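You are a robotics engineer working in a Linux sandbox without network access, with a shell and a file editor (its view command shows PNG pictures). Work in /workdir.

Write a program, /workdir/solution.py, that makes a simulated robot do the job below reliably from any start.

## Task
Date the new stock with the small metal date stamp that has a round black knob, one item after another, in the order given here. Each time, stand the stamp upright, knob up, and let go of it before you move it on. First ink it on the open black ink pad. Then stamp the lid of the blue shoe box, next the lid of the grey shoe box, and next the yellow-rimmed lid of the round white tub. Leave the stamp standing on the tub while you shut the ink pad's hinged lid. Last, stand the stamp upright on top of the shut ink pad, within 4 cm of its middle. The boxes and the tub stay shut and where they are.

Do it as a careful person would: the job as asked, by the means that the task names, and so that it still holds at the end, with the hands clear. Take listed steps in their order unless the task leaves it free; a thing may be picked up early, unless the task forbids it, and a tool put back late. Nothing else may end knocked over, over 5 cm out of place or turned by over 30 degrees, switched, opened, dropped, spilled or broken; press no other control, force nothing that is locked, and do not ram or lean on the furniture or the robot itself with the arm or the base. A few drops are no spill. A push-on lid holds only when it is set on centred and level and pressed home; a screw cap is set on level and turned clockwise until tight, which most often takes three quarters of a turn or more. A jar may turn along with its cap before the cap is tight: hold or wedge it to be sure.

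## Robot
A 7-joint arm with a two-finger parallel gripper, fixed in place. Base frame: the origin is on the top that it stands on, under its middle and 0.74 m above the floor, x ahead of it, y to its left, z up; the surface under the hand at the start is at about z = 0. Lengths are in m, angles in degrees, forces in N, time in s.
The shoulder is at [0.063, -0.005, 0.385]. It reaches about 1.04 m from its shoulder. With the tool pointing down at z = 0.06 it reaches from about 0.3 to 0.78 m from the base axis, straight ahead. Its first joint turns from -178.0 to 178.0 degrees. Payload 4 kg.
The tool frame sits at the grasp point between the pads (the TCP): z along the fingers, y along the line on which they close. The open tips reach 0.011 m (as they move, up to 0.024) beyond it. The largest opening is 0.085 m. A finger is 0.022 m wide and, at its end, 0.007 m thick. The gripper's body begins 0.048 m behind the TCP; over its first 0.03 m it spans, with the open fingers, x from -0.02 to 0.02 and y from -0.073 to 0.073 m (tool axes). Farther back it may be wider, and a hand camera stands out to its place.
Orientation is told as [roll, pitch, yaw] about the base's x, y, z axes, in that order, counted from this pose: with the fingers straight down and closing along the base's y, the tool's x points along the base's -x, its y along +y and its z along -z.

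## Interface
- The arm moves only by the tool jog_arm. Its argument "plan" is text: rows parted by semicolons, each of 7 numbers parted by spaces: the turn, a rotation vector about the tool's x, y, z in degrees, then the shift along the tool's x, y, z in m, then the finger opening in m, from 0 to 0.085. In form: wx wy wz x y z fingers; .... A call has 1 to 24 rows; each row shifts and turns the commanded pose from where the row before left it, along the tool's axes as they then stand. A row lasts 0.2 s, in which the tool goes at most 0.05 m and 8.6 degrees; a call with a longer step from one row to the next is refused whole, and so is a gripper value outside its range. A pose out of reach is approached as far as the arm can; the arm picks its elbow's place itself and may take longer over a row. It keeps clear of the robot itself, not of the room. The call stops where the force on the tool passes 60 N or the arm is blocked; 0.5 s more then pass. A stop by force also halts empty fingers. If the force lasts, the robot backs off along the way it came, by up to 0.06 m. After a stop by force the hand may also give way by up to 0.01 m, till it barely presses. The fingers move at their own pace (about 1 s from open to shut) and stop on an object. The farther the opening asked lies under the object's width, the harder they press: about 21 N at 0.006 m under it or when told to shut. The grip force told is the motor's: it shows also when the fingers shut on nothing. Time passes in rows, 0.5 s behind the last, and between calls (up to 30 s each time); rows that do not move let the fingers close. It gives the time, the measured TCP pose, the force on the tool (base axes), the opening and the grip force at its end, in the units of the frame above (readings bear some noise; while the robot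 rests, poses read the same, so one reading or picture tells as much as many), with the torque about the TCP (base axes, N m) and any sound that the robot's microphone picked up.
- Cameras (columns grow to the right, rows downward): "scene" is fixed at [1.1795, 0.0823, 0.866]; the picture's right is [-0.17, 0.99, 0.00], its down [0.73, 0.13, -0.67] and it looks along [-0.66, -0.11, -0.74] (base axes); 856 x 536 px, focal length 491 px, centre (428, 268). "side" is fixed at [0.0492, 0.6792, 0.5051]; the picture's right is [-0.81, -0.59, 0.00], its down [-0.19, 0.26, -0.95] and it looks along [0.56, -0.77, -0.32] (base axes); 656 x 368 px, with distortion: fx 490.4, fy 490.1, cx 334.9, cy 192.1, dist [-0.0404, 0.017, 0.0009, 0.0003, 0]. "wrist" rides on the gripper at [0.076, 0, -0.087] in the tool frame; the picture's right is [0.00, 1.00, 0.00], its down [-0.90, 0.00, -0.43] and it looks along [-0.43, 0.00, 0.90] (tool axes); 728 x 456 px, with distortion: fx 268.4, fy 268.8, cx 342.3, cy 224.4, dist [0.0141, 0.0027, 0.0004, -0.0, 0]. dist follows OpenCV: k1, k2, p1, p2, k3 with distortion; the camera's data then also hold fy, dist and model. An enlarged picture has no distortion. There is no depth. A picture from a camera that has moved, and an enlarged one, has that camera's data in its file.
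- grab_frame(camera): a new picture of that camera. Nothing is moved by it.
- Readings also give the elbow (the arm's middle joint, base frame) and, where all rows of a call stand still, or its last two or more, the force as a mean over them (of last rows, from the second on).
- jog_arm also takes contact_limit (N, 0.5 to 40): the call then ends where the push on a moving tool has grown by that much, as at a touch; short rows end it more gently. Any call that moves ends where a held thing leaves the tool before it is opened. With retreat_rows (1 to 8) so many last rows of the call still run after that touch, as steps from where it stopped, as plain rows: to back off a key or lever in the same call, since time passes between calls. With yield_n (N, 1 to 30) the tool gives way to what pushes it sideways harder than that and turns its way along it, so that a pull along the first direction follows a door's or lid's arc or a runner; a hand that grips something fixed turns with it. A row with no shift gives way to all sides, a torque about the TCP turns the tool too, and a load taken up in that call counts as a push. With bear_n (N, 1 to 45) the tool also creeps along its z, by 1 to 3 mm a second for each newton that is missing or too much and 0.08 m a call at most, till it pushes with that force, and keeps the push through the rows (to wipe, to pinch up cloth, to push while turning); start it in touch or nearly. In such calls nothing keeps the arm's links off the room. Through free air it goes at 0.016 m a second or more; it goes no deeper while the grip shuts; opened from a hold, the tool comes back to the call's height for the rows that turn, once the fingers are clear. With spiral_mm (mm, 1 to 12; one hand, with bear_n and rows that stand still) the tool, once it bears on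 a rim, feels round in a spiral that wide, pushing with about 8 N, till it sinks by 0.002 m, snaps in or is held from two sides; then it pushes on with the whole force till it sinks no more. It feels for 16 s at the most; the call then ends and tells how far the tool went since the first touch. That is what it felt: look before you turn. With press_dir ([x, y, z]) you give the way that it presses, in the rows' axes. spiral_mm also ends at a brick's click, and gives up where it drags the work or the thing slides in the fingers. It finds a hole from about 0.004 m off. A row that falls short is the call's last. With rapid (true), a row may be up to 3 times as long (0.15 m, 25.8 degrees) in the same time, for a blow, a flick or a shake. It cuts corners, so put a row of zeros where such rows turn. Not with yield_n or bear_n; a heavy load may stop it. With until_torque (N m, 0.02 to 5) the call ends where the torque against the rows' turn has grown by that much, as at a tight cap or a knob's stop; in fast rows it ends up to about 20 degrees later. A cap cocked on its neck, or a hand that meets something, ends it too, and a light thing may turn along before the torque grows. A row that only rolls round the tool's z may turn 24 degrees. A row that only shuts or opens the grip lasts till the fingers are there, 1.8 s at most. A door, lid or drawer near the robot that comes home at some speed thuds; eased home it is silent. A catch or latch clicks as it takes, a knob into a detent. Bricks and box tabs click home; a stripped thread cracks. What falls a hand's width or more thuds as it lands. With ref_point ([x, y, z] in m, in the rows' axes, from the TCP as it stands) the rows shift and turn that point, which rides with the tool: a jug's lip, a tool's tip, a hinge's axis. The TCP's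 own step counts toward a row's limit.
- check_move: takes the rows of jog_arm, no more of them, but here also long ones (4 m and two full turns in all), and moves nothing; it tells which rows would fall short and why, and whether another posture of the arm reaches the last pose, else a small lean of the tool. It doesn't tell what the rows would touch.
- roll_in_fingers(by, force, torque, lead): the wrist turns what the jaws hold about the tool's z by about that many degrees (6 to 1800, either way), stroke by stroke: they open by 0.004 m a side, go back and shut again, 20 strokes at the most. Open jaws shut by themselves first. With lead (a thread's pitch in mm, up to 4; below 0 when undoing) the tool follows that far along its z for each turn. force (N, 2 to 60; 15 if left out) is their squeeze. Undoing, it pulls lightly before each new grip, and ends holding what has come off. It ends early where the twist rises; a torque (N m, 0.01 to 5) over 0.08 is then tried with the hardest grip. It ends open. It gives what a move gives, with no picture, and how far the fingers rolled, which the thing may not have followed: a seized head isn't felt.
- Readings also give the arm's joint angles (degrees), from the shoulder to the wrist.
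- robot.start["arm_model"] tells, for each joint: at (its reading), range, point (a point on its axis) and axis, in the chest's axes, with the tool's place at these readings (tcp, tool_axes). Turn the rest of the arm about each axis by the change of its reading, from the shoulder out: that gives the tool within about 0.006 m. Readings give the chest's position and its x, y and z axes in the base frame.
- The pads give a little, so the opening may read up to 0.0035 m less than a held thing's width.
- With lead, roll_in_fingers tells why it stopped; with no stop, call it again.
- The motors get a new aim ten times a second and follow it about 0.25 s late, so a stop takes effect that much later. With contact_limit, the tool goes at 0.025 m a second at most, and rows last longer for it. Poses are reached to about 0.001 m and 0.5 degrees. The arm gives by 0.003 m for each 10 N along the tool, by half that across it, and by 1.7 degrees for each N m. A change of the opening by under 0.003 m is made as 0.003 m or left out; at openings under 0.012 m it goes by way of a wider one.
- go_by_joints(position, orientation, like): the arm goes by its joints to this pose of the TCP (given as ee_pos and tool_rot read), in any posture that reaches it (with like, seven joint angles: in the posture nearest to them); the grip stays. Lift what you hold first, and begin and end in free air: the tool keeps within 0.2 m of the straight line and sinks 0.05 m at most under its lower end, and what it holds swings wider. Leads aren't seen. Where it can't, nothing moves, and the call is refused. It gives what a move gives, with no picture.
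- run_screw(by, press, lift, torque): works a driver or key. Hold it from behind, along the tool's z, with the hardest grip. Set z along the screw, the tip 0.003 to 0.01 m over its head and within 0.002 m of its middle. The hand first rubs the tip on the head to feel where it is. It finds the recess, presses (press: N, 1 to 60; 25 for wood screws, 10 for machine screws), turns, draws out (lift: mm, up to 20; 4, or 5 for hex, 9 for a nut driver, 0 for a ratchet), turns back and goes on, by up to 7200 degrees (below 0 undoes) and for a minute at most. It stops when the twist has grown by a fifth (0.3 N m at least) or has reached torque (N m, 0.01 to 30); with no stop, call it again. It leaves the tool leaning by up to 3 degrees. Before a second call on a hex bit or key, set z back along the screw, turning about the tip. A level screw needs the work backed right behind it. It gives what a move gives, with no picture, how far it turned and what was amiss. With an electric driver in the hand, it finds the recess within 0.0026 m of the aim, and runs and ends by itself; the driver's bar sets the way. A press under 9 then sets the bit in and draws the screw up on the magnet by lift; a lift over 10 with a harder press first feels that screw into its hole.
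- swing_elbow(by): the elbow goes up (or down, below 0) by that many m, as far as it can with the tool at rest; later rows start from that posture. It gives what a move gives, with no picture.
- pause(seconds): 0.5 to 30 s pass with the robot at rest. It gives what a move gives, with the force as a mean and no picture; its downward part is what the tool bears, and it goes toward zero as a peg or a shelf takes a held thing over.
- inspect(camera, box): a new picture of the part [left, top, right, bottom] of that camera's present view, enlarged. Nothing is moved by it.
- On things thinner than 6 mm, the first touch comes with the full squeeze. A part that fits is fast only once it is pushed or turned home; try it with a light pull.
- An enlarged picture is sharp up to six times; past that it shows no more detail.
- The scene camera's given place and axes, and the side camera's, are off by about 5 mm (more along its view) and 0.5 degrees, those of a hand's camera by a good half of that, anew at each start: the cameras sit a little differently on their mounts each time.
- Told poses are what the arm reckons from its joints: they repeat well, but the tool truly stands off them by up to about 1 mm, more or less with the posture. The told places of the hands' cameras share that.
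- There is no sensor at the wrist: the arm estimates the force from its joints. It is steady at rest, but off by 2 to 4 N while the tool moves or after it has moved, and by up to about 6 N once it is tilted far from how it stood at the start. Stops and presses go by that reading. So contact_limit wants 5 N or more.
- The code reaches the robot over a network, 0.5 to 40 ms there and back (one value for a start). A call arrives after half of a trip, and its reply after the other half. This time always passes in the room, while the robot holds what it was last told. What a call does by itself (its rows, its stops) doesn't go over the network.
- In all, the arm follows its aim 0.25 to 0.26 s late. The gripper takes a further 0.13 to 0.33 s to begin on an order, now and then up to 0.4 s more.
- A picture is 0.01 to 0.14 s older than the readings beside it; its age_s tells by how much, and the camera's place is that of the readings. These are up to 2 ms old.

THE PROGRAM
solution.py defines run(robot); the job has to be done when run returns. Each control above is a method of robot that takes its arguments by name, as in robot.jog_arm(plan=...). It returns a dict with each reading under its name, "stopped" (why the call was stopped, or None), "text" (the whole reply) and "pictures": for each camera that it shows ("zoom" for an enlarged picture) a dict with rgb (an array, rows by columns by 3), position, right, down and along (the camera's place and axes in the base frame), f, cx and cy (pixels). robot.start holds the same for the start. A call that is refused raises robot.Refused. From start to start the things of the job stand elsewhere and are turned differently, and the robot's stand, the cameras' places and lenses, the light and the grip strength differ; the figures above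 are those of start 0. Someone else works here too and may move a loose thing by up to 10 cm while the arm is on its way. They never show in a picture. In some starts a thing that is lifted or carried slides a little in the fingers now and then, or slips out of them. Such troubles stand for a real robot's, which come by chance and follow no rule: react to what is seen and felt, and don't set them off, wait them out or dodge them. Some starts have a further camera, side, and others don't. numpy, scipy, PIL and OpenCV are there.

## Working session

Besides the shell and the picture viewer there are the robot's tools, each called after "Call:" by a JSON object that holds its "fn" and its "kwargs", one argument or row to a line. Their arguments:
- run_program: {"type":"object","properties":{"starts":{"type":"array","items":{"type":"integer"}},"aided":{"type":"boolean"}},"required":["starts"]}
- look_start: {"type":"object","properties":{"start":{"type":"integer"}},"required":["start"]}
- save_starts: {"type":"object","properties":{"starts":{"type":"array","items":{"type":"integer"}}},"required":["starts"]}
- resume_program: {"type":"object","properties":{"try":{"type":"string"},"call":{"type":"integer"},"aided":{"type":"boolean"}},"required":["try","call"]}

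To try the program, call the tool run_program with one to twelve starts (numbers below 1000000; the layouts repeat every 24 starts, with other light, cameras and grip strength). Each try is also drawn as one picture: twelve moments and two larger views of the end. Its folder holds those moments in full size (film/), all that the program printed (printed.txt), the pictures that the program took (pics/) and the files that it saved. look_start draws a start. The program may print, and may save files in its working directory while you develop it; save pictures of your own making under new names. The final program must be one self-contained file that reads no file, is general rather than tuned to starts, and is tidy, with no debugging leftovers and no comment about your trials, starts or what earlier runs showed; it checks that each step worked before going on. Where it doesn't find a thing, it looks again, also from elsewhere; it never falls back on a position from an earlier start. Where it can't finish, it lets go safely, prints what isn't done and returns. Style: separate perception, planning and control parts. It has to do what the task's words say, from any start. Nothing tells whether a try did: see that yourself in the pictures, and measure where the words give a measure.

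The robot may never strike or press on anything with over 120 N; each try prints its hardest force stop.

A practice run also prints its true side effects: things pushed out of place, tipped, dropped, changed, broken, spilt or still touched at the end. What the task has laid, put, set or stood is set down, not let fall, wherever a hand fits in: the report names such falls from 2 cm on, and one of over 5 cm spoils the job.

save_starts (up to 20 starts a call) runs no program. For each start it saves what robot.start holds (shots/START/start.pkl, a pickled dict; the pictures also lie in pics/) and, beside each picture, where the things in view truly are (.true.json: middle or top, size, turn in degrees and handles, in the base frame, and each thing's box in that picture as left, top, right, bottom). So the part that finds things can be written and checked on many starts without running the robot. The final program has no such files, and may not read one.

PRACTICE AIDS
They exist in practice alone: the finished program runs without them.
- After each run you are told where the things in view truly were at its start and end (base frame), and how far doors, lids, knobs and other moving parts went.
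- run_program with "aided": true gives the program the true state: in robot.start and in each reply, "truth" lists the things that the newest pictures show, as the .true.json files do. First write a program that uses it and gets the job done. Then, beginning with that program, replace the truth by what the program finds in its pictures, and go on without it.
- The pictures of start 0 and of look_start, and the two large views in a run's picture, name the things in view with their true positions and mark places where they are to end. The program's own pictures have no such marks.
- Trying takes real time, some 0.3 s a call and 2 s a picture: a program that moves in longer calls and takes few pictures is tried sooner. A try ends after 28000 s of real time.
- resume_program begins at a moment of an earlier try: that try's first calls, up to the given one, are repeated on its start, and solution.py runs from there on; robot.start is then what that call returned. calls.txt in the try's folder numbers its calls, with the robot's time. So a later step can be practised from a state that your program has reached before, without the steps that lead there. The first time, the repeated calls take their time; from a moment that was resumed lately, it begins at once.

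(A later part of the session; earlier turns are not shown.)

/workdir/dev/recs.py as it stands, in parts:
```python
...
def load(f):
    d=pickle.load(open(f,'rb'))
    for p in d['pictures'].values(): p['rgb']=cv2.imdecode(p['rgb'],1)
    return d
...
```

```bash
cd /workdir && cat src/2b_search.py
```

```text
def ranked(scored):
    return sorted(scored, key=lambda pair: -pair[0])


@dataclass(frozen=True)
class Looks:
    """What marks a kind of thing in a picture."""
    colour: str
    marks: np.ndarray       # points of the thing that show this colour
    patch: float            # the radius of the patch of this colour
    slack: float            # how far the patch's middle may lie from the marks' middle
    extent: float           # the radius of a picture that shows it all
    grain: float            # how finely edges are compared
    give: tuple             # see refined()


BOX_LOOKS = Looks("blue", grid_points(np.linspace(-0.14, 0.14, 6), [-0.08, -0.05, 0.05, 0.08],
                                      BOX_TOP).reshape(-1, 3),
                  0.09, 0.10, 0.35, 0.005, (0.02, 0.02, 0, 0, 0, 10))
LOOKS = {
    BlueBox: BOX_LOOKS,
    GreyBox: replace(BOX_LOOKS, colour="grey"),
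    Tub: Looks("yellow", turned("z", np.arange(0, 360, 20)) @ [0.0545, 0.0, TUB_TOP - 0.001],
               0.07, 0.05, 0.14, 0.003, (0.01, 0.01, 0, 0, 0, 0)),
    Pad: Looks("dark", grid_points([-0.04, 0.0, 0.04], [-0.02, 0.02], 0.013).reshape(-1, 3),
               0.03, 0.07, 0.13, 0.0025, (0.01, 0.01, 0, 0, 0, 10, 5)),
    Stamp: Looks("black", np.vstack([np.eye(3), -np.eye(3)]) * 0.009 + KNOB_HEIGHT * UP,
                 0.011, 0.035, 0.085, 0.0016, (0.01, 0.01, 0, 0, 0, 15))}

WORKSPACE = ((-0.5, 1.3), (-1.1, 1.1))
OPEN_LID = 105.0
DOUBTFUL, LIKELY, SURE = 0.25, 0.40, 0.52


def stances(tilts, rolls):
    """The stamp's axes for each tilt, roll about its stem and direction of its knob."""
    directions = turned("z", np.arange(0, 360, 18))
    return np.vstack([directions @ turned("x", tilt) @ turned("z", roll)
                      for tilt, roll in zip(tilts, rolls)])


STANDING = turned("z", np.arange(0, 180, 22.5))
AT_REST = np.vstack([STANDING, stances([88.0, 90.0], [0.0, 90.0])])
PROPPED = stances(*zip(*itertools.product([25, 45, 62, 76, 102, 116, 135], [0, 60, 90, 120])))


def middle_of(thing):
    return thing.point(LOOKS[type(thing)].marks.mean(axis=0))


def overlap(pad, view, others):
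    """How nearly the pad's silhouette is the patch where a view does not show the table.
    The back of the open lid mirrors the table, and so is left out."""
    line = np.arange(-0.16, 0.16, 0.004)
    points = pad.origin + grid_points(line, line, 0.0).reshape(-1, 3)
    eye = view.camera.position
    covered = hidden_by(meshes_of(pad), eye, points)
    around = ndimage.binary_dilation(covered.reshape(len(line), -1), iterations=7).ravel()
    points, covered = points[around], covered[around]
    if pad.lid_angle > 60.0 and pad.lid().local(eye)[2] > LID_THICKNESS:
        others = [*others, (LID_BACK_MESH, pad.lid())]
    seen = view.shows(points) & ~hidden_by(others, eye, points)
    found = ~lookup(view.colours["red"], view.project(points))
    return (seen & found & covered).sum() / ((seen & (found | covered)).sum() + 1.0)


def shine(stamp, view, others):
    """How many times brighter than its knob the upward face of the stamp's metal body shows."""
    low, high = np.array(STAMP_BODY)
    upward = np.abs(stamp.axes[2]).argmax()
    spans = [np.linspace(-0.4, 0.4, 7)] * 3
    spans[upward] = [0.5 * np.sign(stamp.axes[2, upward])]
    face = stamp.point((low + high) / 2 + np.array(list(itertools.product(*spans))) * (high - low))
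    face = face[view.shows(face)
                & ~hidden_by(others + meshes_of(stamp)[1:], view.camera.position, face)]
    body, knob = (lookup(view.rgb[..., 1], view.project(points)) + 5.0
                  for points in (face, stamp.point(LOOKS[Stamp].marks)))
    return np.percentile(body, 75) / np.percentile(knob, 25) if len(face) else 1.0


def confidence(thing, view, others):
    """How well a view bears a thing out by its edges and its colours (0 to 1)."""
    looks = LOOKS[type(thing)]
    edges = Outline(view, meshes_of(thing), others).scores(np.zeros((1, 3)), looks.grain / 2)[0]
    if isinstance(thing, Pad):
        return float(edges * np.interp(overlap(thing, view, others), [0.45, 0.93], [0.1, 1.0]))
    marks = thing.point(looks.marks)
    seen = view.shows(marks) & ~hidden_by(others, view.camera.position, marks)
    coloured = lookup(view.colours[looks.colour], view.project(marks)) & seen
    share = (coloured.sum() + 0.5) / (seen.sum() + 1.0)
    if isinstance(thing, Stamp):
        return float(edges * np.interp(share, [0.0, 0.5], [0.2, 1.0])
                     * np.interp(shine(thing, view, others), [1.1, 1.6], [0.5, 1.0]))
    return float(edges * min(1.0, 0.1 + share))


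def best_fits(guesses, view, radius, others, keep=4, give=None):
    """Slide each guess about within a radius and refine the best: (confidence, thing) pairs."""
    fits, placed = [], []
    for guess in guesses:
        grain = LOOKS[type(guess)].grain
        shifts = level_shifts(radius, 1.5 * grain)
        scores = (Outline(view, meshes_of(guess), others).scores(shifts, grain)
                  - 0.02 * np.linalg.norm(shifts, axis=1) / radius)
        placed.append((scores.max(), guess.moved(shifts[scores.argmax()])))
    for _, thing in ranked(placed)[:keep]:
        looks = LOOKS[type(thing)]
        thing = refined(thing, view, give or looks.give, others, looks.grain)
        fits.append((confidence(thing, view, others), thing))
    return ranked(fits)


def patches(view, looks, height, allowed, count):
    """Places on a level plane where a patch of the colour stands out from its surroundings."""
    cell = min(looks.patch / 2.5, 0.012)
    points = grid_points(*(np.arange(*span, cell) for span in WORKSPACE), height)
    pixels = view.project(points)
    seen = lookup(view.free, pixels).astype(np.float32)
    coloured = lookup(view.colours[looks.colour], pixels) * seen
    width = int(2 * looks.patch / cell) | 1
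    inner, outer = (cv2.blur(coloured, (size, size)) / cv2.blur(seen, (size, size)).clip(0.6)
                    for size in (width, 4 * width + 1))
    contrast = cv2.GaussianBlur(inner - outer, (0, 0), width / 6)
    peaks = (contrast == ndimage.maximum_filter(contrast, width + 2)) & (contrast > 0.08)
    peaks[peaks] = allowed(points[peaks])
    return list(points[peaks][np.argsort(-contrast[peaks])[:count]])


def resting_stamps(eye, sighted, all_axes, things):
    """Stamps with the given axes that rest on something, their knobs seen on one line of sight."""
    ray = sighted - eye
    heights = np.arange(np.clip(eye[2] - 0.04, 0.02, 0.215), 0.0, -0.006)
    knobs = eye + ray * ((heights - eye[2]) / min(ray[2], -1e-3))[:, None]
    things = [thing for thing in things if thing.solids()[0].distance(knobs).min() < 0.09]
    visible = np.minimum.accumulate(gaps(knobs, solids_of(things))) > -0.008
    skins = knobs[:, None, None] + (STAMP_SKIN - KNOB_HEIGHT * UP) @ all_axes.transpose(0, 2, 1)
    gap = (skins[..., 2] - level_under(skins, things)).min(axis=-1)
    lands = (gap[:-1] > 0) & (gap[1:] <= 0) & (gap[1:] > -0.015)
    stamps = []
    for row, column in np.argwhere(lands & visible[:-1, None]):
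        share = gap[row, column] / (gap[row, column] - gap[row + 1, column])
        knob = knobs[row] + share * (knobs[row + 1] - knobs[row])
        stamps.append(Stamp(knob - KNOB_HEIGHT * all_axes[column][:, 2], all_axes[column]))
    return stamps


def guesses_at(seed, like, view, things):
    """The poses in which a thing like this one could make a patch of its colour at the seed."""
    if isinstance(like, Stamp):
        return resting_stamps(view.camera.position, seed, AT_REST, things)
    turns = {Tub: [0.0], Pad: np.arange(0, 360, 15)}.get(type(like), np.arange(0, 180, 12))
    return [replace(like, origin=seed * [1.0, 1.0, 0.0], axes=turned("z", turn)) for turn in turns]


def search(like, view, things, allowed, count=4, seeds=()):
    """Where a view may show a thing like this one among the others; the likeliest first."""
    looks, others, fits = LOOKS[type(like)], meshes_of(*things), []
    for seed in [*patches(view, looks, looks.marks[:, 2].mean(), allowed, count), *seeds]:
        fits += best_fits(guesses_at(seed, like, view, things), view, looks.slack, others)[:1]
    return ranked(fits)


def lid_fits(pad, view, others):
    """The pad with its hinge on either side and its lid at any angle: (confidence, pad) pairs."""
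    pads = [refined(replace(pad, axes=pad.axes @ turned("z", turn), lid_angle=angle), view,
                    (0.003, 0.003, 0, 0, 0, 2, 8), others, LOOKS[Pad].grain)
            for turn in (0.0, 180.0) for angle in np.linspace(0.0, 180.0, 11)]
    return ranked((confidence(pad, view, others), replace(pad, lid_angle=0.0) if pad.shut else pad)
                  for pad in pads)


def refit(known, view, radius, others):
    """Fit a thing close to where it is thought to be: (confidence, thing)."""
    fits = best_fits([known], view, radius, others) + best_fits([known], view, 0.001, others)
    if isinstance(known, Pad) and ranked(fits)[0][0] < SURE:
        fits += [fit for fit in lid_fits(known, view, others) if fit[0] > SURE]
    return ranked(fits)[0]


def camera_offset(view, hand):
    """How far the hand's camera sits from its told place, going by where it shows the fingers:
    (confidence, offset in the tool frame)."""
    axes, placed = view.camera.axes, []
    shifts = level_shifts(0.010, 0.0008) @ axes.T
    for depth in np.linspace(-0.015, 0.015, 21):
        fingers = Fingers(hand.origin + depth * axes[:, 2], hand.axes)
        scores = Outline(view, meshes_of(fingers)).scores(shifts, 0.0006)
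        placed.append((scores.max(), fingers.moved(shifts[scores.argmax()])))
    score, fingers = ranked(placed)[0]
    return score, -hand.local(refined(fingers, view, (0.002,) * 3 + (0,) * 3, (), 0.0006).origin)


def robot_parts(reading, shoulder):
    """The robot at a reading, as convex parts in the base frame."""
    hand = tool_frame(reading)
    joints = [shoulder * [1.0, 1.0, 0.3], shoulder, reading["elbow"], hand.point(-0.31 * UP)]
    ball = 0.045 * corners((-1.0,) * 3, (1.0,) * 3)
    return ([hand.point(part) for part in hand_parts(reading["opening"])]
            + [np.vstack([ball + start, ball + end]) for start, end in zip(joints, joints[1:])])


def depth_within(outline, points):
    """How deep points lie within the convex hull of others, seen from above."""
    planes = ConvexHull(np.array(outline)[:, :2], qhull_options="QJ").equations
    return -(points[..., :2] @ planes[:, :2].T + planes[:, 2]).max(axis=-1)


class Room:
    """A map of where the robot has room above the job's things: between them, and where a
    picture has looked through to the bare table. Elsewhere something tall may stand."""
    cell = 0.01

    def __init__(self, shoulder):
        self.shoulder = shoulder
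        self.points = grid_points(*(np.arange(*span, self.cell) for span in WORKSPACE), 0.15)
        self.clear = level_distance(self.points, shoulder) < 0.15
        self.distances = np.zeros(self.clear.shape)

    def add(self, view, things):
        low = view.colours["red"].astype(np.uint8)
        view.paint(low, [frame.point(mesh.vertices) for mesh, frame in meshes_of(*things)], 1)
        low = cv2.morphologyEx(low, cv2.MORPH_CLOSE, np.ones((3, 3))) * view.free
        self.clear |= ndimage.binary_erosion(lookup(low, view.project(self.points)))
        clear = self.clear
        if len(things) > 1:
            middles = [self.shoulder, *(thing.origin for thing in things)]
            clear = clear | (depth_within(middles, self.points) > -0.06)
        labels, _ = ndimage.label(ndimage.binary_opening(~clear))
        tall = (np.bincount(labels.ravel()) * self.cell ** 2 > 0.02)[labels] & (labels > 0)
        self.distances = self.cell * (ndimage.distance_transform_edt(~tall)
                                      - ndimage.distance_transform_edt(tall))

    def distance(self, points):
        """How far points are from the nearest tall thing, seen from above."""
        return lookup(self.distances, (points[..., 1::-1] - self.points[0, 0, 1::-1]) / self.cell)


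class Eyes:
    """Takes pictures and keeps what they show: the things, by kind, and the room."""

    def __init__(self, robot, arm):
        self.robot, self.arm = robot, arm
        self.shoulder = arm.kinematics.shoulder
        self.things = {}
        self.room = Room(self.shoulder)
        pictures = robot.start["pictures"]
        self.fixed_cameras = [name for name in pictures if name != "wrist"]
        self.levels = {name: table_level(picture["rgb"]) for name, picture in pictures.items()}
        self.hand_camera = Camera.of(pictures["wrist"])
        self.mount = Thing(self.hand_camera.position, self.hand_camera.axes).relative_to(arm.frame)
        self.offsets = [(DOUBTFUL, np.zeros(3))]
        self.calibrate(pictures["wrist"])
        self.discover([self.view_of(name, picture) for name, picture in pictures.items()])

    def calibrate(self, picture):
        if self.arm.reading["opening"] > 0.083:
            view = View(picture, (), self.levels["wrist"])
            self.offsets = ranked([*self.offsets, camera_offset(view, self.arm.frame)])

    def view_of(self, name, picture):
        blocking = robot_parts(self.arm.reading, self.shoulder)
        if self.arm.grip:
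            held = self.arm.grip.stamp.placed_in(self.arm.frame)
            blocking += [held.point(mesh.vertices) for mesh in STAMP_MESHES]
        shift = self.arm.frame.axes @ self.offsets[0][1] if name == "wrist" else 0.0
        return View(picture, blocking, self.levels[name], shift)

    def view(self, name):
        picture = self.robot.grab_frame(camera=name)["pictures"][name]
        if name == "wrist":
            self.calibrate(picture)
        return self.view_of(name, picture)

    def all_views(self):
        return [self.view(name) for name in ["wrist", *self.fixed_cameras]]

    def close_view(self, point, radius):
        """The hand camera's enlarged view of a point's surroundings; None if it looks away."""
        mount = self.mount.placed_in(self.arm.frame)
        camera = replace(self.hand_camera, position=mount.origin, axes=mount.axes)
        box = camera.box_around(point, radius)
        if box is None:
            return None
        if box[3] - box[1] > 0.8 * camera.size[1]:
            return self.view("wrist")
        reply = self.robot.inspect(camera="wrist", box=box)
        return self.view_of("wrist", reply["pictures"]["zoom"])

    def besides(self, kind):
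        return [thing for other, thing in self.things.items() if other is not kind]

    def within_reach(self, points):
        return np.abs(level_distance(points, self.shoulder) - 0.66) < 0.5

    def candidates(self, like, views, allowed, count=4):
        """Fits from several views; those that other views agree with come first."""
        things = self.besides(type(like))
        fits = [fit for view in views for fit in search(like, view, things, allowed, count)
                if fit[0] > DOUBTFUL]

        def backing(fit):
            return fit[0] + sum(score - DOUBTFUL for score, other in fits
                                if level_distance(other.origin, fit[1].origin) < 0.04)
        return sorted(fits, key=backing, reverse=True)

    def discover(self, views):
        """Add to the things that are known, the large ones first, and to the map of the room."""
        def in_the_open(points):
            return self.within_reach(points) & (self.room.distance(points) > 0)

        large = [kind(np.zeros(3)) for kind in (BlueBox, GreyBox, Tub)]
        small = [Pad(np.zeros(3), lid_angle=OPEN_LID), Stamp(np.zeros(3))]
        for group, allowed in ((large, self.within_reach), (small, in_the_open)):
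            for like in group:
                if type(like) not in self.things:
                    for score, thing in self.candidates(like, views, allowed)[:1]:
                        if score > LIKELY:
                            self.things[type(thing)] = thing
            for view in views:
                self.room.add(view, list(self.things.values()))

    def review(self, name):
        """Correct the things that a camera shows well: by the hand's camera however little,
        by a fixed one only where they have been moved. Gives the view."""
        view = self.view(name)
        for kind, known in list(self.things.items()):
            others = meshes_of(*self.besides(kind))
            if kind is Stamp or Outline(view, meshes_of(known), others).share_seen() < 0.45:
                continue
            fits = [refit(known, view, 0.025, others)]
            if fits[0][0] < LIKELY:
                fits += search(known, view, self.besides(kind), near(known, 0.15), 2)
            score, thing = ranked(fits)[0]
            if score > SURE and (name == "wrist"
                                 or level_distance(thing.origin, known.origin) > 0.03):
                self.things[kind] = thing
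        return view

    def measure(self, candidate):
        """Fit a thing with the hand's camera where it is thought to be: (confidence, thing)."""
        kind, middle = type(candidate), middle_of(candidate)
        view = self.close_view(middle, LOOKS[kind].extent)
        if view is None:
            return 0.0, candidate
        things = self.besides(kind)
        others = meshes_of(*things)
        score, thing = refit(candidate, view, 0.02, others)
        for rival_score, rival in search(candidate, view, things, near(candidate, 0.12), 2,
                                         [middle])[:1]:
            if rival_score > score + 0.06:
                score, thing = rival_score, rival
        if kind is Stamp and DOUBTFUL < score < SURE + 0.1 * (not thing.upright):
            propped = resting_stamps(view.camera.position, thing.knob, PROPPED, things)
            for rival_score, rival in best_fits(propped, view, 0.008, others, 6,
                                                (0.004, 0.004, 0.001, 8, 8, 8))[:1]:
                if rival_score > score + 0.10:
                    score, thing = rival_score, rival
        return score, thing

    def sight(self, kind):
        """Measure a thing from where the hand is, also if it has been moved; True if it shows."""
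        known = self.things[kind]
        fits = [self.measure(known)]
        if fits[0][0] < LIKELY:
            fits += [self.measure(thing) for _, thing in
                     self.candidates(known, [self.view("wrist")], near(known, 0.16))[:2]]
        score, thing = ranked(fits)[0]
        if score > LIKELY:
            self.things[kind] = thing
        return score > LIKELY

    def measure_lid(self):
        pad = self.things[Pad]
        view = self.close_view(pad.origin, LOOKS[Pad].extent)
        if view is not None:
            self.things[Pad] = lid_fits(pad, view, meshes_of(*self.besides(Pad)))[0][1]


def near(thing, radius):
    """A test for points within a radius of a thing, seen from above."""
    return lambda points: level_distance(points, middle_of(thing)) < radius
```

```bash
cd /workdir && cat src/2a_engine.py; sed -n 328,414p src/3_planning.py
```

```text
# ======================================================================================
# Perception
# ======================================================================================


def block_mesh(low, high, spacing):
    return Mesh(corners(low, high), spacing)


def round_mesh(profile, spacing, sides=24):
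    """A part turned about z, from its (radius, height) profile."""
    turns = turned("z", np.arange(sides) * 360.0 / sides)
    return Mesh(np.vstack([turns @ [radius, 0.0, height] for radius, height in profile]), spacing)


STAMP_MESHES = [
    block_mesh((-0.0234, -0.0125, 0.0043), (0.0234, 0.0125, 0.0356), 0.003),
    round_mesh([(0.0078, 0.036), (0.0068, 0.052)], 0.004, 16),
    round_mesh([(0.0040, 0.046), (0.0146, 0.0665), (0.0146, 0.0720), (0.0132, 0.0770),
                (0.0075, 0.0800), (0.001, STAMP_HEIGHT)], 0.004)]
TRAY_MESH = block_mesh((-PAD_HALF[0], -PAD_HALF[1], 0.0), (*PAD_HALF, PAD_TRAY_TOP), 0.005)
LID_MESH = block_mesh((-PAD_HALF[0], -2 * PAD_HALF[1], 0.0),
                      (PAD_HALF[0], 0.0, LID_THICKNESS), 0.005)
LID_BACK_MESH = block_mesh((-PAD_HALF[0], -2 * PAD_HALF[1], LID_THICKNESS - 0.001),
                           (PAD_HALF[0], 0.0, LID_THICKNESS), 0.05)
BOX_MESHES = [block_mesh((-BOX_HALF[0], -BOX_HALF[1], 0.084), (*BOX_HALF, BOX_TOP), 0.015),
              block_mesh((-0.156, -0.096, 0.0), (0.156, 0.096, 0.090), 0.015)]
TUB_MESHES = [round_mesh([(TUB_RADIUS, 0.102), (TUB_RADIUS, TUB_TOP)], 0.008, 36),
              round_mesh([(0.048, 0.0), (0.055, 0.105)], 0.010, 36)]
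FINGER_MESHES = [block_mesh((-0.011, side * 0.0425, -0.0265), (0.011, side * 0.0495, 0.011), 0.003)
                 for side in (-1, 1)]
MESHES = {Stamp: STAMP_MESHES, BlueBox: BOX_MESHES, GreyBox: BOX_MESHES, Tub: TUB_MESHES,
          Fingers: FINGER_MESHES}


def meshes_of(*things):
    """The things' convex parts, each with the frame that it is given in."""
    parts = []
    for thing in things:
        if isinstance(thing, Pad):
            parts += [(TRAY_MESH, thing), (LID_MESH, thing.lid())]
        else:
            parts += [(mesh, thing) for mesh in MESHES[type(thing)]]
    return parts


def hidden_by(parts, eye, points):
    hidden = np.zeros(len(points), bool)
    for mesh, frame in parts:
        hidden |= mesh.hides(frame.local(eye), frame.local(points))
    return hidden


@dataclass(frozen=True)
class Camera:
    position: np.ndarray
    axes: np.ndarray
    focal: np.ndarray
    centre: np.ndarray
    size: np.ndarray

    @staticmethod
    def of(picture, shift=0.0):
        return Camera(np.array(picture["position"]) + shift,
                      np.column_stack([picture["right"], picture["down"], picture["along"]]),
                      np.array([picture["f"], picture.get("fy", picture["f"])]),
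                      np.array([picture["cx"], picture["cy"]]) - 0.5,
                      np.array(picture["rgb"].shape[1::-1]))

    def depth(self, points):
        return (points - self.position) @ self.axes[:, 2]

    def project(self, points):
        local = (points - self.position) @ self.axes
        return self.centre + self.focal * local[..., :2] / np.maximum(local[..., 2:], 1e-3)

    def pixels_per_metre(self, point):
        return self.focal[0] / max(self.depth(point), 0.02)

    def box_around(self, point, radius):
        """The part of the picture that shows a point's surroundings, or None."""
        middle, half = self.project(point), radius * self.pixels_per_metre(point)
        if (middle < 0).any() or (middle > self.size).any():
            return None
        box = np.clip([middle - half, middle + half], 0, self.size)
        return box.round().astype(int).ravel().tolist()


def table_level(rgb):
    """How bright the red table shows in a picture; other colours are judged against it."""
    red, green, blue = rgb.reshape(-1, 3).T.astype(float)
    levels = red[(red > 1.5 * green) & (red > 1.5 * blue) & (red > 40.0)]
    return float(np.median(levels)) if len(levels) > 500 else 140.0


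class View:
    """A picture without distortion, its camera, and where the robot blocks the sight."""

    def __init__(self, picture, robot_parts, level, shift=0.0):
        self.camera = camera = Camera.of(picture, shift)
        self.project = camera.project
        self.level = level
        self.rgb = np.ascontiguousarray(picture["rgb"], np.uint8)
        if np.any(picture.get("dist", 0)):
            matrix = np.vstack([np.column_stack([np.diag(camera.focal), camera.centre]), UP])
            self.rgb = cv2.undistort(self.rgb, matrix, np.array(picture["dist"], float))
        self.free = np.zeros(self.rgb.shape[:2], np.uint8)
        self.free[5:-5, 5:-5] = 1
        self.paint(self.free, robot_parts, 0)
        self.edge_maps = {}

    def paint(self, image, parts, value):
        """Fill the silhouettes of convex parts, given by their corners."""
        for part in parts:
            if self.camera.depth(part).min() > 0.005:
                hull = cv2.convexHull(self.project(part).round().astype(np.int32))
                cv2.fillConvexPoly(image, hull, value)

    def shows(self, points):
        return lookup(self.free, self.project(points)) > 0

    @cached_property
    def colours(self):
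        smooth = cv2.GaussianBlur(self.rgb.astype(np.float32), (0, 0), 0.8)
        r, g, b = cv2.split(smooth / self.level + 0.01)
        brightness = np.maximum(np.maximum(r, g), b)
        red = (g < 0.62 * r) & (b < 0.66 * r) & (r > 0.25)
        blue = (b > 1.9 * r) & (g > 1.35 * r) & (b > 0.35)
        neutral = (g > 0.9 * r) & (g < 1.35 * r) & (b > 0.9 * r) & (b < 1.6 * r)
        return {"red": red, "blue": blue, "yellow": (b < 0.65 * g) & (g > 0.72 * r) & (g > 0.4),
                "grey": neutral & (brightness > 0.62) & (brightness < 1.4),
                "black": (brightness < 0.7) & ~red & ~blue,
                "dark": (brightness < 1.0) & ~red & ~blue}

    def edges(self, blur):
        """Edge strength (0 to 1) and doubled direction, as one complex number per pixel."""
        blur = 2.0 ** (round(2 * np.log2(max(blur, 0.7))) / 2)
        if blur not in self.edge_maps:
            smooth = cv2.GaussianBlur(np.log(self.rgb + np.float32(20.0)), (0, 0), blur)
            dx, dy = (cv2.Sobel(smooth, cv2.CV_32F, *order) * (blur / 8)
                      for order in ((1, 0), (0, 1)))
            xx, yy, xy = (cv2.transform(product, np.ones((1, 3)) / 3)
                          for product in (dx * dx, dy * dy, dx * dy))
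            strength = np.sqrt(xx + yy) + 1e-6
            self.edge_maps[blur] = ((xx - yy + 2j * xy) / (strength * (strength + 0.025))
                                    * self.free).astype(np.complex64)
        return self.edge_maps[blur]


def lookup(image, pixels):
    """The image's values at the nearest pixels; its border stands for all that is outside."""
    columns = np.clip(pixels[..., 0] + 0.5, 0, image.shape[1] - 1).astype(np.intp)
    rows = np.clip(pixels[..., 1] + 0.5, 0, image.shape[0] - 1).astype(np.intp)
    return image[rows, columns]


class Outline:
    """The edges that a thing would show in a view, as short weighted pieces."""

    def __init__(self, view, parts, others=()):
        self.view = view
        eye, pieces = view.camera.position, []
        for index, (mesh, frame) in enumerate(parts):
            points, steps = mesh.edges_seen_from(frame.local(eye))
            points, steps = frame.point(points), steps @ frame.axes.T
            seen = ~hidden_by(parts[:index] + parts[index + 1:], eye, points)
            pieces.append((points[seen], steps[seen], np.full(seen.sum(), index)))
        self.points, steps, self.part = (np.concatenate(column) for column in zip(*pieces))
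        self.pixels = view.project(self.points)
        along = view.project(self.points + steps / 2) - view.project(self.points - steps / 2)
        self.middle = np.mean([frame.point(mesh.points.mean(axis=0)) for mesh, frame in parts], 0)
        self.scale = view.camera.pixels_per_metre(self.middle)
        self.normals = unit(along) @ [[0.0, 1.0], [-1.0, 0.0]]
        self.lengths = np.linalg.norm(along, axis=1) / self.scale
        self.length = max(self.lengths.sum(), 1e-6)
        self.in_sight = ~hidden_by(others, eye, self.points)
        self.facing = (self.normals @ [1.0, -1j]) ** 2

    def match(self, pixels, blur):
        """How well the picture's edges at these pixels run along the pieces (-1 to 1)."""
        return (lookup(self.view.edges(blur * self.scale), pixels) * self.facing).real

    def share_seen(self):
        return self.lengths @ (self.in_sight & self.view.shows(self.points)) / self.length

    def scores(self, shifts, blur):
        """The mean match, for each of several small shifts of the thing."""
        moves = self.view.project(self.middle + shifts) - self.view.project(self.middle)
        pixels = self.pixels + moves[:, None]
        weights = self.lengths * self.in_sight
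        seen = lookup(self.view.free, pixels) @ weights
        return self.match(pixels, blur) @ weights / (0.75 * seen + 0.25 * self.length)

    def pull(self, reach, blur):
        """For each piece: the gradient of its offset across the edge with its position,
        the offset to the edges nearby (m), and the weight that this finding deserves."""
        offsets = np.linspace(-2.5, 2.5, 21)[:, None] * reach
        match = self.match(self.pixels + (offsets * self.scale)[..., None] * self.normals, blur)
        votes = np.maximum(match, 0.0) ** 4 * np.exp(-0.5 * (offsets / reach) ** 2)
        total = votes.sum(axis=0) + 1e-9
        gradient = np.stack([((self.view.project(self.points + 1e-4 * axis) - self.pixels)
                              * self.normals).sum(axis=1) for axis in np.eye(3)], axis=1)
        weight = self.lengths * self.in_sight * total / (total + 0.2)
        return gradient / (1e-4 * self.scale), (votes * offsets).sum(axis=0) / total, weight


def refined(thing, view, give, others, grain):
    """Fit a thing's outline to a picture's edges. `give` tells how far it may plausibly be
    off: along x, y and z (m), about them (degrees), and in a pad's lid angle."""
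    give = np.r_[give[:3], np.radians(give[3:]), np.zeros(7 - len(give))]
    moved = np.zeros(7)
    for reach in grain * np.r_[np.geomspace(1.5, 0.5, 7), [0.5] * 3]:
        outline = Outline(view, meshes_of(thing), others)
        gradient, offset, weight = outline.pull(reach, max(grain, reach) / 2)
        swing = np.zeros(len(offset))
        if isinstance(thing, Pad):
            arms = outline.points - thing.lid().origin
            swing = np.cross(gradient, arms) @ thing.axes[:, 0] * (outline.part == 1)
        turn = np.cross(outline.points - thing.origin, gradient)
        rows = np.column_stack([gradient, turn, swing]) * give
        weighted = rows.T * weight / (0.02 * reach ** 2)
        step = np.linalg.solve(np.eye(7) + weighted @ rows, 1.5 * weighted @ offset - moved)
        moved, step = moved + step, step * give
        thing = replace(thing, origin=thing.origin + step[:3],
                        axes=Rotation.from_rotvec(step[3:6]).as_matrix() @ thing.axes)
        if isinstance(thing, Pad):
            thing = replace(thing, lid_angle=np.clip(thing.lid_angle + np.degrees(step[6]), 0, 180))
    return thing


def level_shifts(radius, step):
    line = np.arange(-int(radius / step), int(radius / step) + 1) * step
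    shifts = np.array(list(itertools.product(line, line, [0.0])))
    return shifts[np.linalg.norm(shifts, axis=1) <= radius]


        cost = (self.cost(poses, grip.hold.width, self.solids(), CARRY_GAP)
                + 30.0 * lifts + 8.0 * backs - 6.0 * seen.mean(axis=1))
        cost[clearance(hands, grip.stamp.point(STAMP_SKIN), self.solids()) < CARRY_GAP] = np.inf
        return [*best_poses(cost, poses, 2), shifted(place, HOVER_HEIGHT * UP)]

    # ---- where to put the stamp

    def spots_on(self, target):
        """(cost, point) pairs on a target: its middle, and a little nearer and farther."""
        middle = target.origin + target.top * UP
        outward = unit((middle - self.kinematics.shoulder) * [1.0, 1.0, 0.0])
        shares = (0.0, -0.5, -1.0, 0.5, 1.0) if isinstance(target, Box) else (0.0, -1.0)
        return [(2.0 * abs(share), middle + share * target.leeway * outward) for share in shares]

    def free_spots(self, point):
        """(cost, point) pairs on open table, the nearer to a point the better."""
        spots = grid_points(*(np.arange(*span, 0.02) for span in WORKSPACE), 0.0).reshape(-1, 3)
        spots = spots[depth_within(self.table_points, spots) > 0.03]
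        gap = np.min([solid.distance(spots) for solid in self.solids(Stamp)], axis=0)
        cost = (3.0 * crowding(gap, 0.05, 0.16) + 4.0 * level_distance(spots, point)
                + 10.0 * np.abs(level_distance(spots, self.kinematics.shoulder) - EASY_RADIUS))
        return [(cost[index], spots[index]) for index in cheapest(cost, hand_poses(spots), 5)]

    def standings(self, grip, spots):
        """The poses in which a grip stands the stamp on the spots, and their costs."""
        if grip.standing_lean is None or not spots:
            return np.array([np.inf]), np.zeros((1, 6))
        poses = np.vstack([self.around(point, [grip.standing_lean]) for _, point in spots])
        poses[..., :3] -= hand_axes(poses) @ grip.stamp.origin
        cost = self.station_cost(poses, grip.hold.opening) + [[extra] for extra, _ in spots]
        return cost.ravel(), listed(poses)

    def righting_cost(self, knobs, directions):
        """What it would cost to take lying stamps by the knob so that they can be stood up."""
        bearing, points = self.kinematics.bearing(knobs), knobs + 0.013 * UP
        poses = [hand_poses(points, bearing + wrapped(directions + flip - bearing), lean)
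                 for flip, lean in ((180.0, 45.0), (0.0, -35.0))]
        return self.station_cost(np.array(poses), TIGHT_KNOB_HOLD.opening).min(axis=0)

    def layings(self, grip, point):
        """The poses in which a grip lays the stamp down again, better to take, and their costs."""
        spots = self.free_spots(point) + [
            spot for box in self.things.values()
            if isinstance(box, Box) and level_under(point, [box]) for spot in self.spots_on(box)]
        if not spots:
            return np.array([np.inf]), np.zeros((1, 6))
        poses = np.vstack([self.around(spot + grip.height * UP, [grip.lean])[0]
                           for _, spot in spots])
        axes = hand_axes(poses)
        poses[:, :2] -= (axes @ grip.stamp.body)[:, :2]
        cost = (self.station_cost(poses, grip.hold.opening)
                + np.repeat([extra for extra, _ in spots], len(HEADINGS))
                + self.righting_cost(poses[:, :3] + axes @ grip.stamp.knob,
                                     direction_of(axes @ grip.stamp.axes[:, 2])))
        cost[clearance(frame_of(shifted(poses, 0.008 * UP)), grip.stamp.point(STAMP_SKIN),
                       self.solids(Stamp)) < 0.005] = np.inf
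        return cost, poses

    def placings(self, grip, kind, hand):
        """Where to put the held stamp: on the target, else stood or laid at a stopover."""
        def in_order(cost, poses, on_target=False):
            turn = np.abs(self.kinematics.swing(poses) - self.kinematics.swing(hand)) / 300.0
            return [Move(pose, on_target=on_target) for pose in best_poses(cost + turn, poses, 5)]

        if kind is not None:
            yield from in_order(*self.standings(grip, self.spots_on(self.things[kind])), True)
        yield from in_order(*self.standings(grip, self.free_spots(hand[:3])))
        yield from in_order(*self.layings(grip, hand[:3]))

    # ---- how to take the stamp

    def pick_poses(self, hold, leans, headings, hand):
        """Poses that take the stamp, by lean (rows) and heading (columns), and their costs."""
        stamp = self.things[Stamp]
        poses = self.around(stamp.point(hold.height * UP), leans, headings)
        rise = 0.013 * np.sin(np.radians(min(stamp.tilt, 90.0)))
        poses[..., :3] += rise * unit(UP - hand_axes(poses)[..., 2])
        cost = (self.station_cost(poses, hold.opening)
                + np.abs(poses[..., 3:] - hand[3:]).sum(axis=-1) / 300.0
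                + 3.0 * ~self.sees(backed_off(poses, LOOK_DISTANCE), stamp))
        body, knob = stamp.solids()
        shut = clearance(frame_of(listed(poses)), np.vstack(hand_skin(hold.width)),
                         [*self.solids(Stamp), body if hold.on_knob else knob])
        return np.where(shut.reshape(cost.shape) < 0.002, np.inf, cost), poses

    def picks_to_stand(self, spots, hand):
        """Picks after which the stamp can be stood on one of the spots."""
```

```bash
cd /workdir && ls dev && cat dev/disc.py dev/first.py dev/build.sh dev/ed.py
```

```text
aided_job.py
base.py
build.sh
camfit.py
case.py
common.py
contact.py
d1.py
d2.py
d3.py
d4.py
disc.py
drop.py
ed.py
findset.py
fingerfit.py
first.py
flat.py
g2.py
grid.py
kd.py
lg.sh
lib.py
lidtest.py
lying.py
lying_case.py
nullfit.py
offline_plan.py
padback.py
padrecs.py
padtest.py
probe.py
probe2.py
probe3.py
probe_flip.py
recs.py
releases.py
resume54.py
s.png
seed.py
sheet.py
sheet0.png
sheet1.png
sheet10.png
sheet2.png
sheet3.png
sl.sh
stampset.py
synth.py
t1.py
t2.py
t3.py
t4.py
t5.py
t6.py
tap.py
test_drag.py
tubcase.py
unused.py
v1.py
vis.py
why.py
import sys; A=sys.argv[1:]
src=open('dev/offline_plan.py').read().split("if __name__")[0]; exec(src)
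for n in (range(int(A[1]),int(A[2])) if A[0]=='r' else map(int,A)):
    s,k=shot(n); j=Job(Fake(s))
    try: T=true_things(k)
    except Exception as e: print(n,'notruth',e); continue
    err=[round(1000*np.linalg.norm(j.things[k].origin-T[k].origin)) if k in j.things and k in T else -1 for k in KINDS]
    q=np.round(s['joint angles']).astype(int)
    bad=max(err)>35 or min(err)<0; odd=q[1]<10 or abs(q[2])>66 or q[3]<0 or q[5]<0
    print(n,'BAD' if bad else '', 'ODD' if odd else '',err,q.tolist(),np.round(s['ee_pos'],2).tolist(),[(k.label,j.things[k].origin.round(2).tolist()) for k,e in zip(KINDS,err) if e>35],list(s['pictures']),flush=True)
import sys; A=sys.argv[1:]
src=open('dev/offline_plan.py').read().split("if __name__")[0]; exec(src)
for n in map(int,A):
    s,k=shot(n); j=Job(Fake(s)); T=true_things(k)
    err=[round(1000*np.linalg.norm(j.things[k].origin-T[k].origin)) if k in j.things else None for k in KINDS]
    arm=j.arm; print(n,'err',err,'ee',s['ee_pos'],s['tool_rot'],'q',np.round(s['joint angles']).astype(int).tolist(),'elbow',s['elbow'])
    places=[t.origin for t in j.things.values() if not isinstance(t,Box)]
    home=j.planner.home(j.kinematics.bearing(np.mean(places or [arm.pose[:3]],axis=0)))
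    r=j.planner.route(arm.frame,arm.posture,home,arm.opening,None)
    print('    ',r and (round(r.rise,3),r.first.round().tolist(),r.last.round().tolist(),[p.round().tolist() for p in steps_between(r.first,r.last,JOINT_STRIDE)][:1]))
cd /workdir; cat src/1_basics.py src/2a_engine.py src/2b_search.py src/3_planning.py src/4_control.py src/5_job.py > ${OUT:-solution.py}; for f in "$@"; do cat $f >> ${OUT:-solution.py}; done
def edit(p,pairs):
    p='/workdir/src/'+p; s=open(p).read()
    for a,b in pairs:
        if isinstance(a,tuple):
            assert s.count(a[0])==1,(p,a[0],s.count(a[0]))
            i=s.index(a[0]); j=s.index(a[1],i) if a[1] else len(s); s=s[:i]+b+s[j:]
        else:
            assert s.count(a)==1,(p,a,s.count(a)); s=s.replace(a,b)
    open(p,'w').write(s)
```

```bash
cd /workdir && cat dev/offline_plan.py | head -60; ls runs | tail -15; cat runs/041_start78/calls.txt | head -12; cat runs/041_start102/calls.txt | head; cat runs/041_start1200/calls.txt | cut -c1-220 | head -70
```

```text
exec(open('dev/common.py').read())
for f in('src/1_basics.py','src/2a_engine.py','src/2b_search.py','src/3_planning.py','src/4_control.py','src/5_job.py','dev/vis.py'): exec(open(f).read())
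class Fake:
    def __init__(s,st): s.start=st
def setup(n):
    s,k=shot(n); j=Job(Fake(s)); T=true_things(k)
    err=[round(1000*np.linalg.norm(j.things[k].origin-T[k].origin)) if k in j.things else None for k in KINDS]
    j.things.update(T); j.planner.note_table(); return j,err
if __name__=='__main__':
  for n in range(int(sys.argv[1]),int(sys.argv[2])):
    t0=time.time(); j,err=setup(n); pl=j.planner; K=j.kinematics; line=f'{n} {err} '
    hand=pl.viewpoints(j.things[Pad],.27,4)[0]; j4=0; post=K.postures(frame_of(hand))
    assert np.allclose(K.forward(post)[2].axes,hand_axes(hand)) and np.allclose(K.forward(flipped(post))[2].origin,hand[:3])
    def go(goal,op,grip):
        global hand,j4
        global post
        r=pl.route(frame_of(hand),post,goal,op,grip)
        if r: j4=max(j4,r.first[3],r.last[3]); post=r.last; fl=np.abs(r.last-r.first)[4]>120
        hand=goal; return ('F' if fl else '') if r else '!'
    for i,kind in enumerate((Pad,BlueBox,GreyBox,Tub,Pad)):
        if i==4:
            sw=[next(pl.lid_ways(hand)).path]; line+=' lid(%d,%d)'%(K.swing(sw[0][0]),sw[0][0][4])+go(sw[0][0],READY_OPENING,None); j.things[Pad]=replace(j.things[Pad],lid_angle=0.)
        mv=next(pl.picks(kind,hand)); f=go(backed_off(mv.pose,.1),READY_OPENING,None); hand=mv.pose
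        g=Grip.at(mv.pose,mv.hold,j.things.pop(Stamp)); pc=next(pl.placings(g,kind,hand)); lo=pl.lookouts(pc.pose,g,j.things[kind]); f+=go(lo[0],0.,g); f+=go(shifted(pc.pose,HOVER_HEIGHT*UP),0.,g)
        j.things[Stamp]=g.stamp.placed_in(frame_of(pc.pose)); hand=backed_off(pc.pose,.1)
        line+=' %s[L%d %d>%d o%d c%.0f+%.0f%s%s%s]'%(kind.__name__[0],mv.pose[4],K.swing(mv.pose),K.swing(pc.pose),1000*level_distance(j.things[Stamp].origin,j.things[kind].origin),pl.arm_cost(K.postures(frame_of(mv.pose[None])))[0],pl.arm_cost(K.postures(frame_of(pc.pose[None])))[0],'' if pc.on_target else ' STOPOVER',' b%du%d'%(100*level_distance(lo[0],pc.pose),100*(lo[0][2]-pc.pose[2])+.1) if len(lo)>1 else ' NOLOOK',f)
    print(line,'J4',round(j4),'%.0fs'%(time.time()-t0),flush=True)
039_start6
039_start7
040_start54
041_start102
041_start1200
041_start12345
041_start2407
041_start5011
041_start66
041_start67
041_start68
041_start69
041_start70
041_start7777
041_start78
1 20.7 s go_by_joints
2 24.4 s go_by_joints
3 28.1 s go_by_joints
4 28.1 s grab_frame
5 28.3 s grab_frame
6 28.3 s grab_frame
7 28.4 s grab_frame
8 30.9 s go_by_joints
9 30.9 s inspect
10 31.6 s inspect
11 32.1 s grab_frame
12 34.2 s jog_arm
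1 15.5 s go_by_joints
2 17.1 s jog_arm
3 19.8 s go_by_joints
4 19.8 s grab_frame
5 19.8 s grab_frame
6 19.8 s grab_frame
7 19.9 s grab_frame
8 22.2 s go_by_joints
9 22.2 s inspect
10 22.8 s inspect
1 9.8 s go_by_joints
2 13.1 s go_by_joints
3 16.4 s go_by_joints
4 16.5 s grab_frame
5 16.6 s grab_frame
6 16.7 s grab_frame
7 16.8 s grab_frame
8 19.2 s go_by_joints
9 19.2 s inspect
10 19.9 s inspect
11 20.5 s grab_frame
12 22.3 s jog_arm
13 28.7 s go_by_joints
14 30.1 s jog_arm
15 30.2 s grab_frame
16 30.6 s grab_frame
17 30.6 s grab_frame
18 36.0 s go_by_joints
19 37.9 s go_by_joints
20 39.3 s go_by_joints
21 40.3 s go_by_joints
22 41.2 s go_by_joints
23 42.6 s jog_arm
24 43.9 s jog_arm
25 45.2 s jog_arm
26 47.4 s go_by_joints
27 49.4 s go_by_joints
28 51.4 s go_by_joints
29 53.3 s go_by_joints
30 55.0 s jog_arm
31 56.3 s jog_arm
32 58.6 s go_by_joints
33 60.7 s go_by_joints
34 63.1 s go_by_joints
35 64.6 s go_by_joints
36 65.7 s go_by_joints
37 66.6 s go_by_joints
38 68.0 s jog_arm
39 69.5 s jog_arm
40 71.4 s go_by_joints
41 71.4 s grab_frame
42 71.5 s grab_frame
43 71.6 s grab_frame
44 77.7 s jog_arm
45 81.0 s go_by_joints
46 84.3 s go_by_joints
47 87.7 s go_by_joints
48 91.0 s go_by_joints
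49 94.4 s go_by_joints
50 97.8 s go_by_joints
51 99.1 s jog_arm
52 100.4 s jog_arm
53 102.8 s jog_arm
54 106.4 s go_by_joints
55 109.9 s go_by_joints
56 113.3 s go_by_joints
57 116.8 s go_by_joints
58 120.3 s go_by_joints
59 123.7 s go_by_joints
60 123.7 s grab_frame
61 123.9 s grab_frame
62 123.9 s grab_frame
63 129.6 s go_by_joints
64 129.6 s inspect
65 134.5 s go_by_joints
66 137.5 s go_by_joints
67 139.3 s go_by_joints
68 140.4 s go_by_joints
69 141.8 s jog_arm
70 143.3 s jog_arm
```

```bash
cd /workdir && OMP_NUM_THREADS=1 python3 - <<'E'
import pickle,glob,numpy as np
rows=[]
for n in list(range(0,24))+[78,102,1200,7777]+list(range(200,300)):
    try: s=pickle.load(open(f'shots/{n}/start.pkl','rb'))
    except Exception as e: continue
    q=np.round(s['joint angles']).astype(int)
    rows.append((n,q,np.round(s['ee_pos'],2),np.round(s['tool_rot']),np.round(s['elbow'],2)))
Q=np.array([r[1] for r in rows]); print(Q.min(0),Q.max(0)); E=np.array([r[2] for r in rows]); print(E.min(0),E.max(0))
for r in rows:
    if abs(r[1][2])>45 or r[1][1]<10: print(r[0],r[0]%24,r[1].tolist(),r[2].tolist(),r[3].tolist(),r[4].tolist())
E
```

```text
[ -52  -51  -92   52  -40   58 -158] [128  43  98 108  50 100 157]
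[ 0.08 -0.51  0.31] [0.54 0.45 0.42]
4 4 [-5, 34, -62, 84, 30, 80, 122] [0.45, 0.24, 0.37] [0.0, 0.0, -0.0] [0.29, -0.03, 0.74]
5 5 [-40, 25, -64, 92, 23, 78, 153] [0.46, 0.03, 0.39] [-0.0, -0.0, 0.0] [0.19, -0.12, 0.77]
9 9 [-36, 25, -64, 91, 23, 78, 149] [0.46, 0.05, 0.4] [-0.0, 0.0, 0.0] [0.19, -0.11, 0.77]
12 12 [-35, 33, -65, 80, 30, 86, 151] [0.51, 0.02, 0.41] [0.0, 0.0, -0.0] [0.24, -0.14, 0.74]
13 13 [-24, 37, -54, 83, 31, 75, 147] [0.54, 0.06, 0.34] [0.0, 0.0, -0.0] [0.29, -0.11, 0.72]
15 15 [-27, 27, -64, 93, 25, 76, 140] [0.45, 0.11, 0.38] [0.0, 0.0, -0.0] [0.22, -0.09, 0.76]
16 16 [20, 16, 54, 94, -13, 76, -144] [0.43, -0.14, 0.4] [0.0, 0.0, 0.0] [0.18, 0.03, 0.79]
21 21 [-11, 21, -49, 92, 16, 75, 140] [0.43, 0.17, 0.39] [0.0, 0.0, 0.0] [0.2, -0.04, 0.78]
78 6 [128, -50, 76, 93, 48, 99, 130] [0.46, -0.0, 0.4] [-0.0, 0.0, 0.0] [0.26, -0.24, 0.66]
102 6 [125, -43, 87, 98, 43, 86, 137] [0.46, -0.01, 0.37] [0.0, -0.0, 0.0] [0.23, -0.22, 0.7]
200 8 [-29, 26, -63, 93, 23, 76, 142] [0.45, 0.1, 0.39] [0.0, 0.0, -0.0] [0.21, -0.09, 0.77]
201 9 [23, 32, 46, 87, -24, 71, -154] [0.54, -0.04, 0.33] [0.0, -0.0, 0.0] [0.27, 0.08, 0.74]
202 10 [-20, 21, -46, 95, 15, 71, 151] [0.45, 0.09, 0.37] [0.0, 0.0, 0.0] [0.19, -0.06, 0.78]
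205 13 [-32, 36, -66, 79, 32, 86, 148] [0.52, 0.04, 0.4] [0.0, 0.0, 0.0] [0.26, -0.14, 0.73]
206 14 [127, -51, 74, 94, 50, 100, 130] [0.46, -0.01, 0.4] [0.0, 0.0, 0.0] [0.26, -0.25, 0.65]
210 18 [26, 27, 47, 92, -20, 71, -156] [0.51, -0.04, 0.34] [0.0, 0.0, -0.0] [0.24, 0.08, 0.76]
211 19 [-10, 30, -47, 74, 22, 85, 145] [0.51, 0.14, 0.42] [0.0, 0.0, -0.0] [0.26, -0.04, 0.75]
216 0 [28, 28, 51, 81, -22, 81, -157] [0.53, -0.03, 0.39] [0.0, 0.0, 0.0] [0.24, 0.09, 0.75]
220 4 [-32, 24, -67, 95, 23, 76, 141] [0.43, 0.1, 0.39] [0.0, 0.0, 0.0] [0.2, -0.1, 0.77]
223 7 [57, 40, 95, 101, -40, 85, -136] [0.45, 0.01, 0.36] [0.0, 0.0, -0.0] [0.22, 0.22, 0.71]
225 9 [-27, 27, -64, 85, 25, 83, 143] [0.47, 0.1, 0.42] [0.0, 0.0, -0.0] [0.22, -0.09, 0.76]
229 13 [-22, 19, -52, 98, 15, 71, 146] [0.42, 0.12, 0.38] [0.0, 0.0, -0.0] [0.18, -0.05, 0.78]
230 14 [-6, 23, -46, 83, 17, 80, 139] [0.45, 0.18, 0.41] [0.0, -0.0, 0.0] [0.22, -0.02, 0.77]
231 15 [22, 25, 58, 98, -22, 70, -138] [0.46, -0.13, 0.34] [0.0, -0.0, -0.0] [0.23, 0.06, 0.76]
232 16 [-34, 30, -76, 88, 29, 85, 137] [0.45, 0.1, 0.42] [0.0, 0.0, 0.0] [0.22, -0.12, 0.75]
233 17 [22, 30, 50, 82, -23, 79, -152] [0.54, -0.07, 0.37] [0.0, -0.0, 0.0] [0.26, 0.07, 0.75]
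237 21 [18, 33, 51, 86, -26, 73, -144] [0.53, -0.1, 0.33] [0.0, -0.0, 0.0] [0.29, 0.07, 0.73]
239 23 [32, 19, 56, 94, -16, 75, -153] [0.46, -0.06, 0.39] [0.0, -0.0, 0.0] [0.18, 0.07, 0.78]
240 0 [-41, 36, -67, 85, 33, 81, 153] [0.51, -0.02, 0.37] [0.0, 0.0, 0.0] [0.24, -0.16, 0.73]
241 1 [51, 38, 98, 102, -37, 86, -127] [0.43, -0.05, 0.38] [0.0, 0.0, 0.0] [0.24, 0.19, 0.71]
246 6 [-31, 24, -64, 95, 22, 75, 144] [0.44, 0.09, 0.38] [0.0, 0.0, 0.0] [0.2, -0.09, 0.77]
250 10 [23, 35, 53, 89, -29, 70, -145] [0.54, -0.08, 0.31] [0.0, 0.0, 0.0] [0.29, 0.09, 0.72]
257 17 [-32, 36, -54, 81, 29, 77, 157] [0.54, -0.01, 0.35] [0.0, 0.0, 0.0] [0.26, -0.13, 0.73]
259 19 [-28, 28, -53, 98, 24, 66, 149] [0.47, 0.05, 0.32] [0.0, 0.0, 0.0] [0.23, -0.1, 0.76]
261 21 [127, -44, 84, 96, 43, 90, 134] [0.46, 0.01, 0.39] [-0.0, -0.0, 0.0] [0.24, -0.22, 0.69]
263 23 [24, 29, 46, 79, -21, 81, -158] [0.54, -0.03, 0.39] [0.0, 0.0, 0.0] [0.25, 0.08, 0.75]
264 0 [-24, 29, -53, 92, 24, 71, 147] [0.49, 0.08, 0.35] [0.0, -0.0, -0.0] [0.24, -0.09, 0.75]
270 6 [14, 17, 52, 92, -14, 78, -140] [0.43, -0.17, 0.41] [0.0, 0.0, -0.0] [0.19, 0.02, 0.78]
272 8 [-43, 43, -80, 88, 42, 85, 142] [0.5, -0.0, 0.36] [-0.0, 0.0, 0.0] [0.26, -0.2, 0.7]
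283 19 [19, 31, 50, 83, -24, 77, -148] [0.54, -0.09, 0.36] [0.0, -0.0, 0.0] [0.27, 0.07, 0.74]
284 20 [-35, 43, -63, 86, 39, 75, 148] [0.54, -0.0, 0.31] [0.0, 0.0, -0.0] [0.29, -0.17, 0.7]
289 1 [-29, 34, -59, 88, 30, 75, 147] [0.51, 0.05, 0.35] [0.0, 0.0, -0.0] [0.26, -0.12, 0.73]
290 2 [30, 33, 48, 87, -25, 71, -158] [0.54, 0.01, 0.32] [0.0, -0.0, 0.0] [0.26, 0.11, 0.74]
292 4 [-32, 31, -65, 86, 28, 81, 146] [0.49, 0.06, 0.39] [0.0, 0.0, 0.0] [0.23, -0.12, 0.75]
294 6 [15, 17, 52, 91, -14, 78, -142] [0.43, -0.16, 0.41] [0.0, 0.0, -0.0] [0.18, 0.03, 0.79]
296 8 [-34, 42, -92, 90, 42, 92, 122] [0.45, 0.11, 0.41] [0.0, -0.0, -0.0] [0.28, -0.16, 0.7]
297 9 [14, 19, 50, 93, -15, 75, -142] [0.44, -0.16, 0.39] [0.0, 0.0, 0.0] [0.2, 0.03, 0.78]
298 10 [-25, 37, -54, 83, 30, 75, 149] [0.54, 0.05, 0.34] [0.0, 0.0, 0.0] [0.28, -0.11, 0.72]
299 11 [-12, 28, -47, 98, 22, 64, 139] [0.46, 0.14, 0.32] [0.0, 0.0, -0.0] [0.25, -0.05, 0.76]
```

```bash
cd /workdir && cat > solution.py <<'E'
import numpy as np
def run(robot):
    r=robot.start
    print('q',np.round(r['joint angles']).tolist(),np.round(r['elbow'],2).tolist(),np.round(r['ee_pos'],2).tolist())
    for i in range(2):
        try:
            r=robot.swing_elbow(by=0.2)
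            print('q',np.round(r['joint angles']).tolist(),np.round(r['elbow'],2).tolist(),np.round(r['ee_pos'],2).tolist(),r['clock'],r['stopped'],r['text'][:200])
        except robot.Refused as e: print('refused',e)
E
ls runs/041_start78 runs/041_start78/film
```

```text
runs/041_start78:
calls.txt
film
film.png
pics
printed.txt
solution.py

runs/041_start78/film:
00_0s.png
01_28s.png
02_44s.png
03_57s.png
04_75s.png
05_92s.png
06_102s.png
07_114s.png
08_138s.png
09_160s.png
10_180s.png
11_209s.png
```

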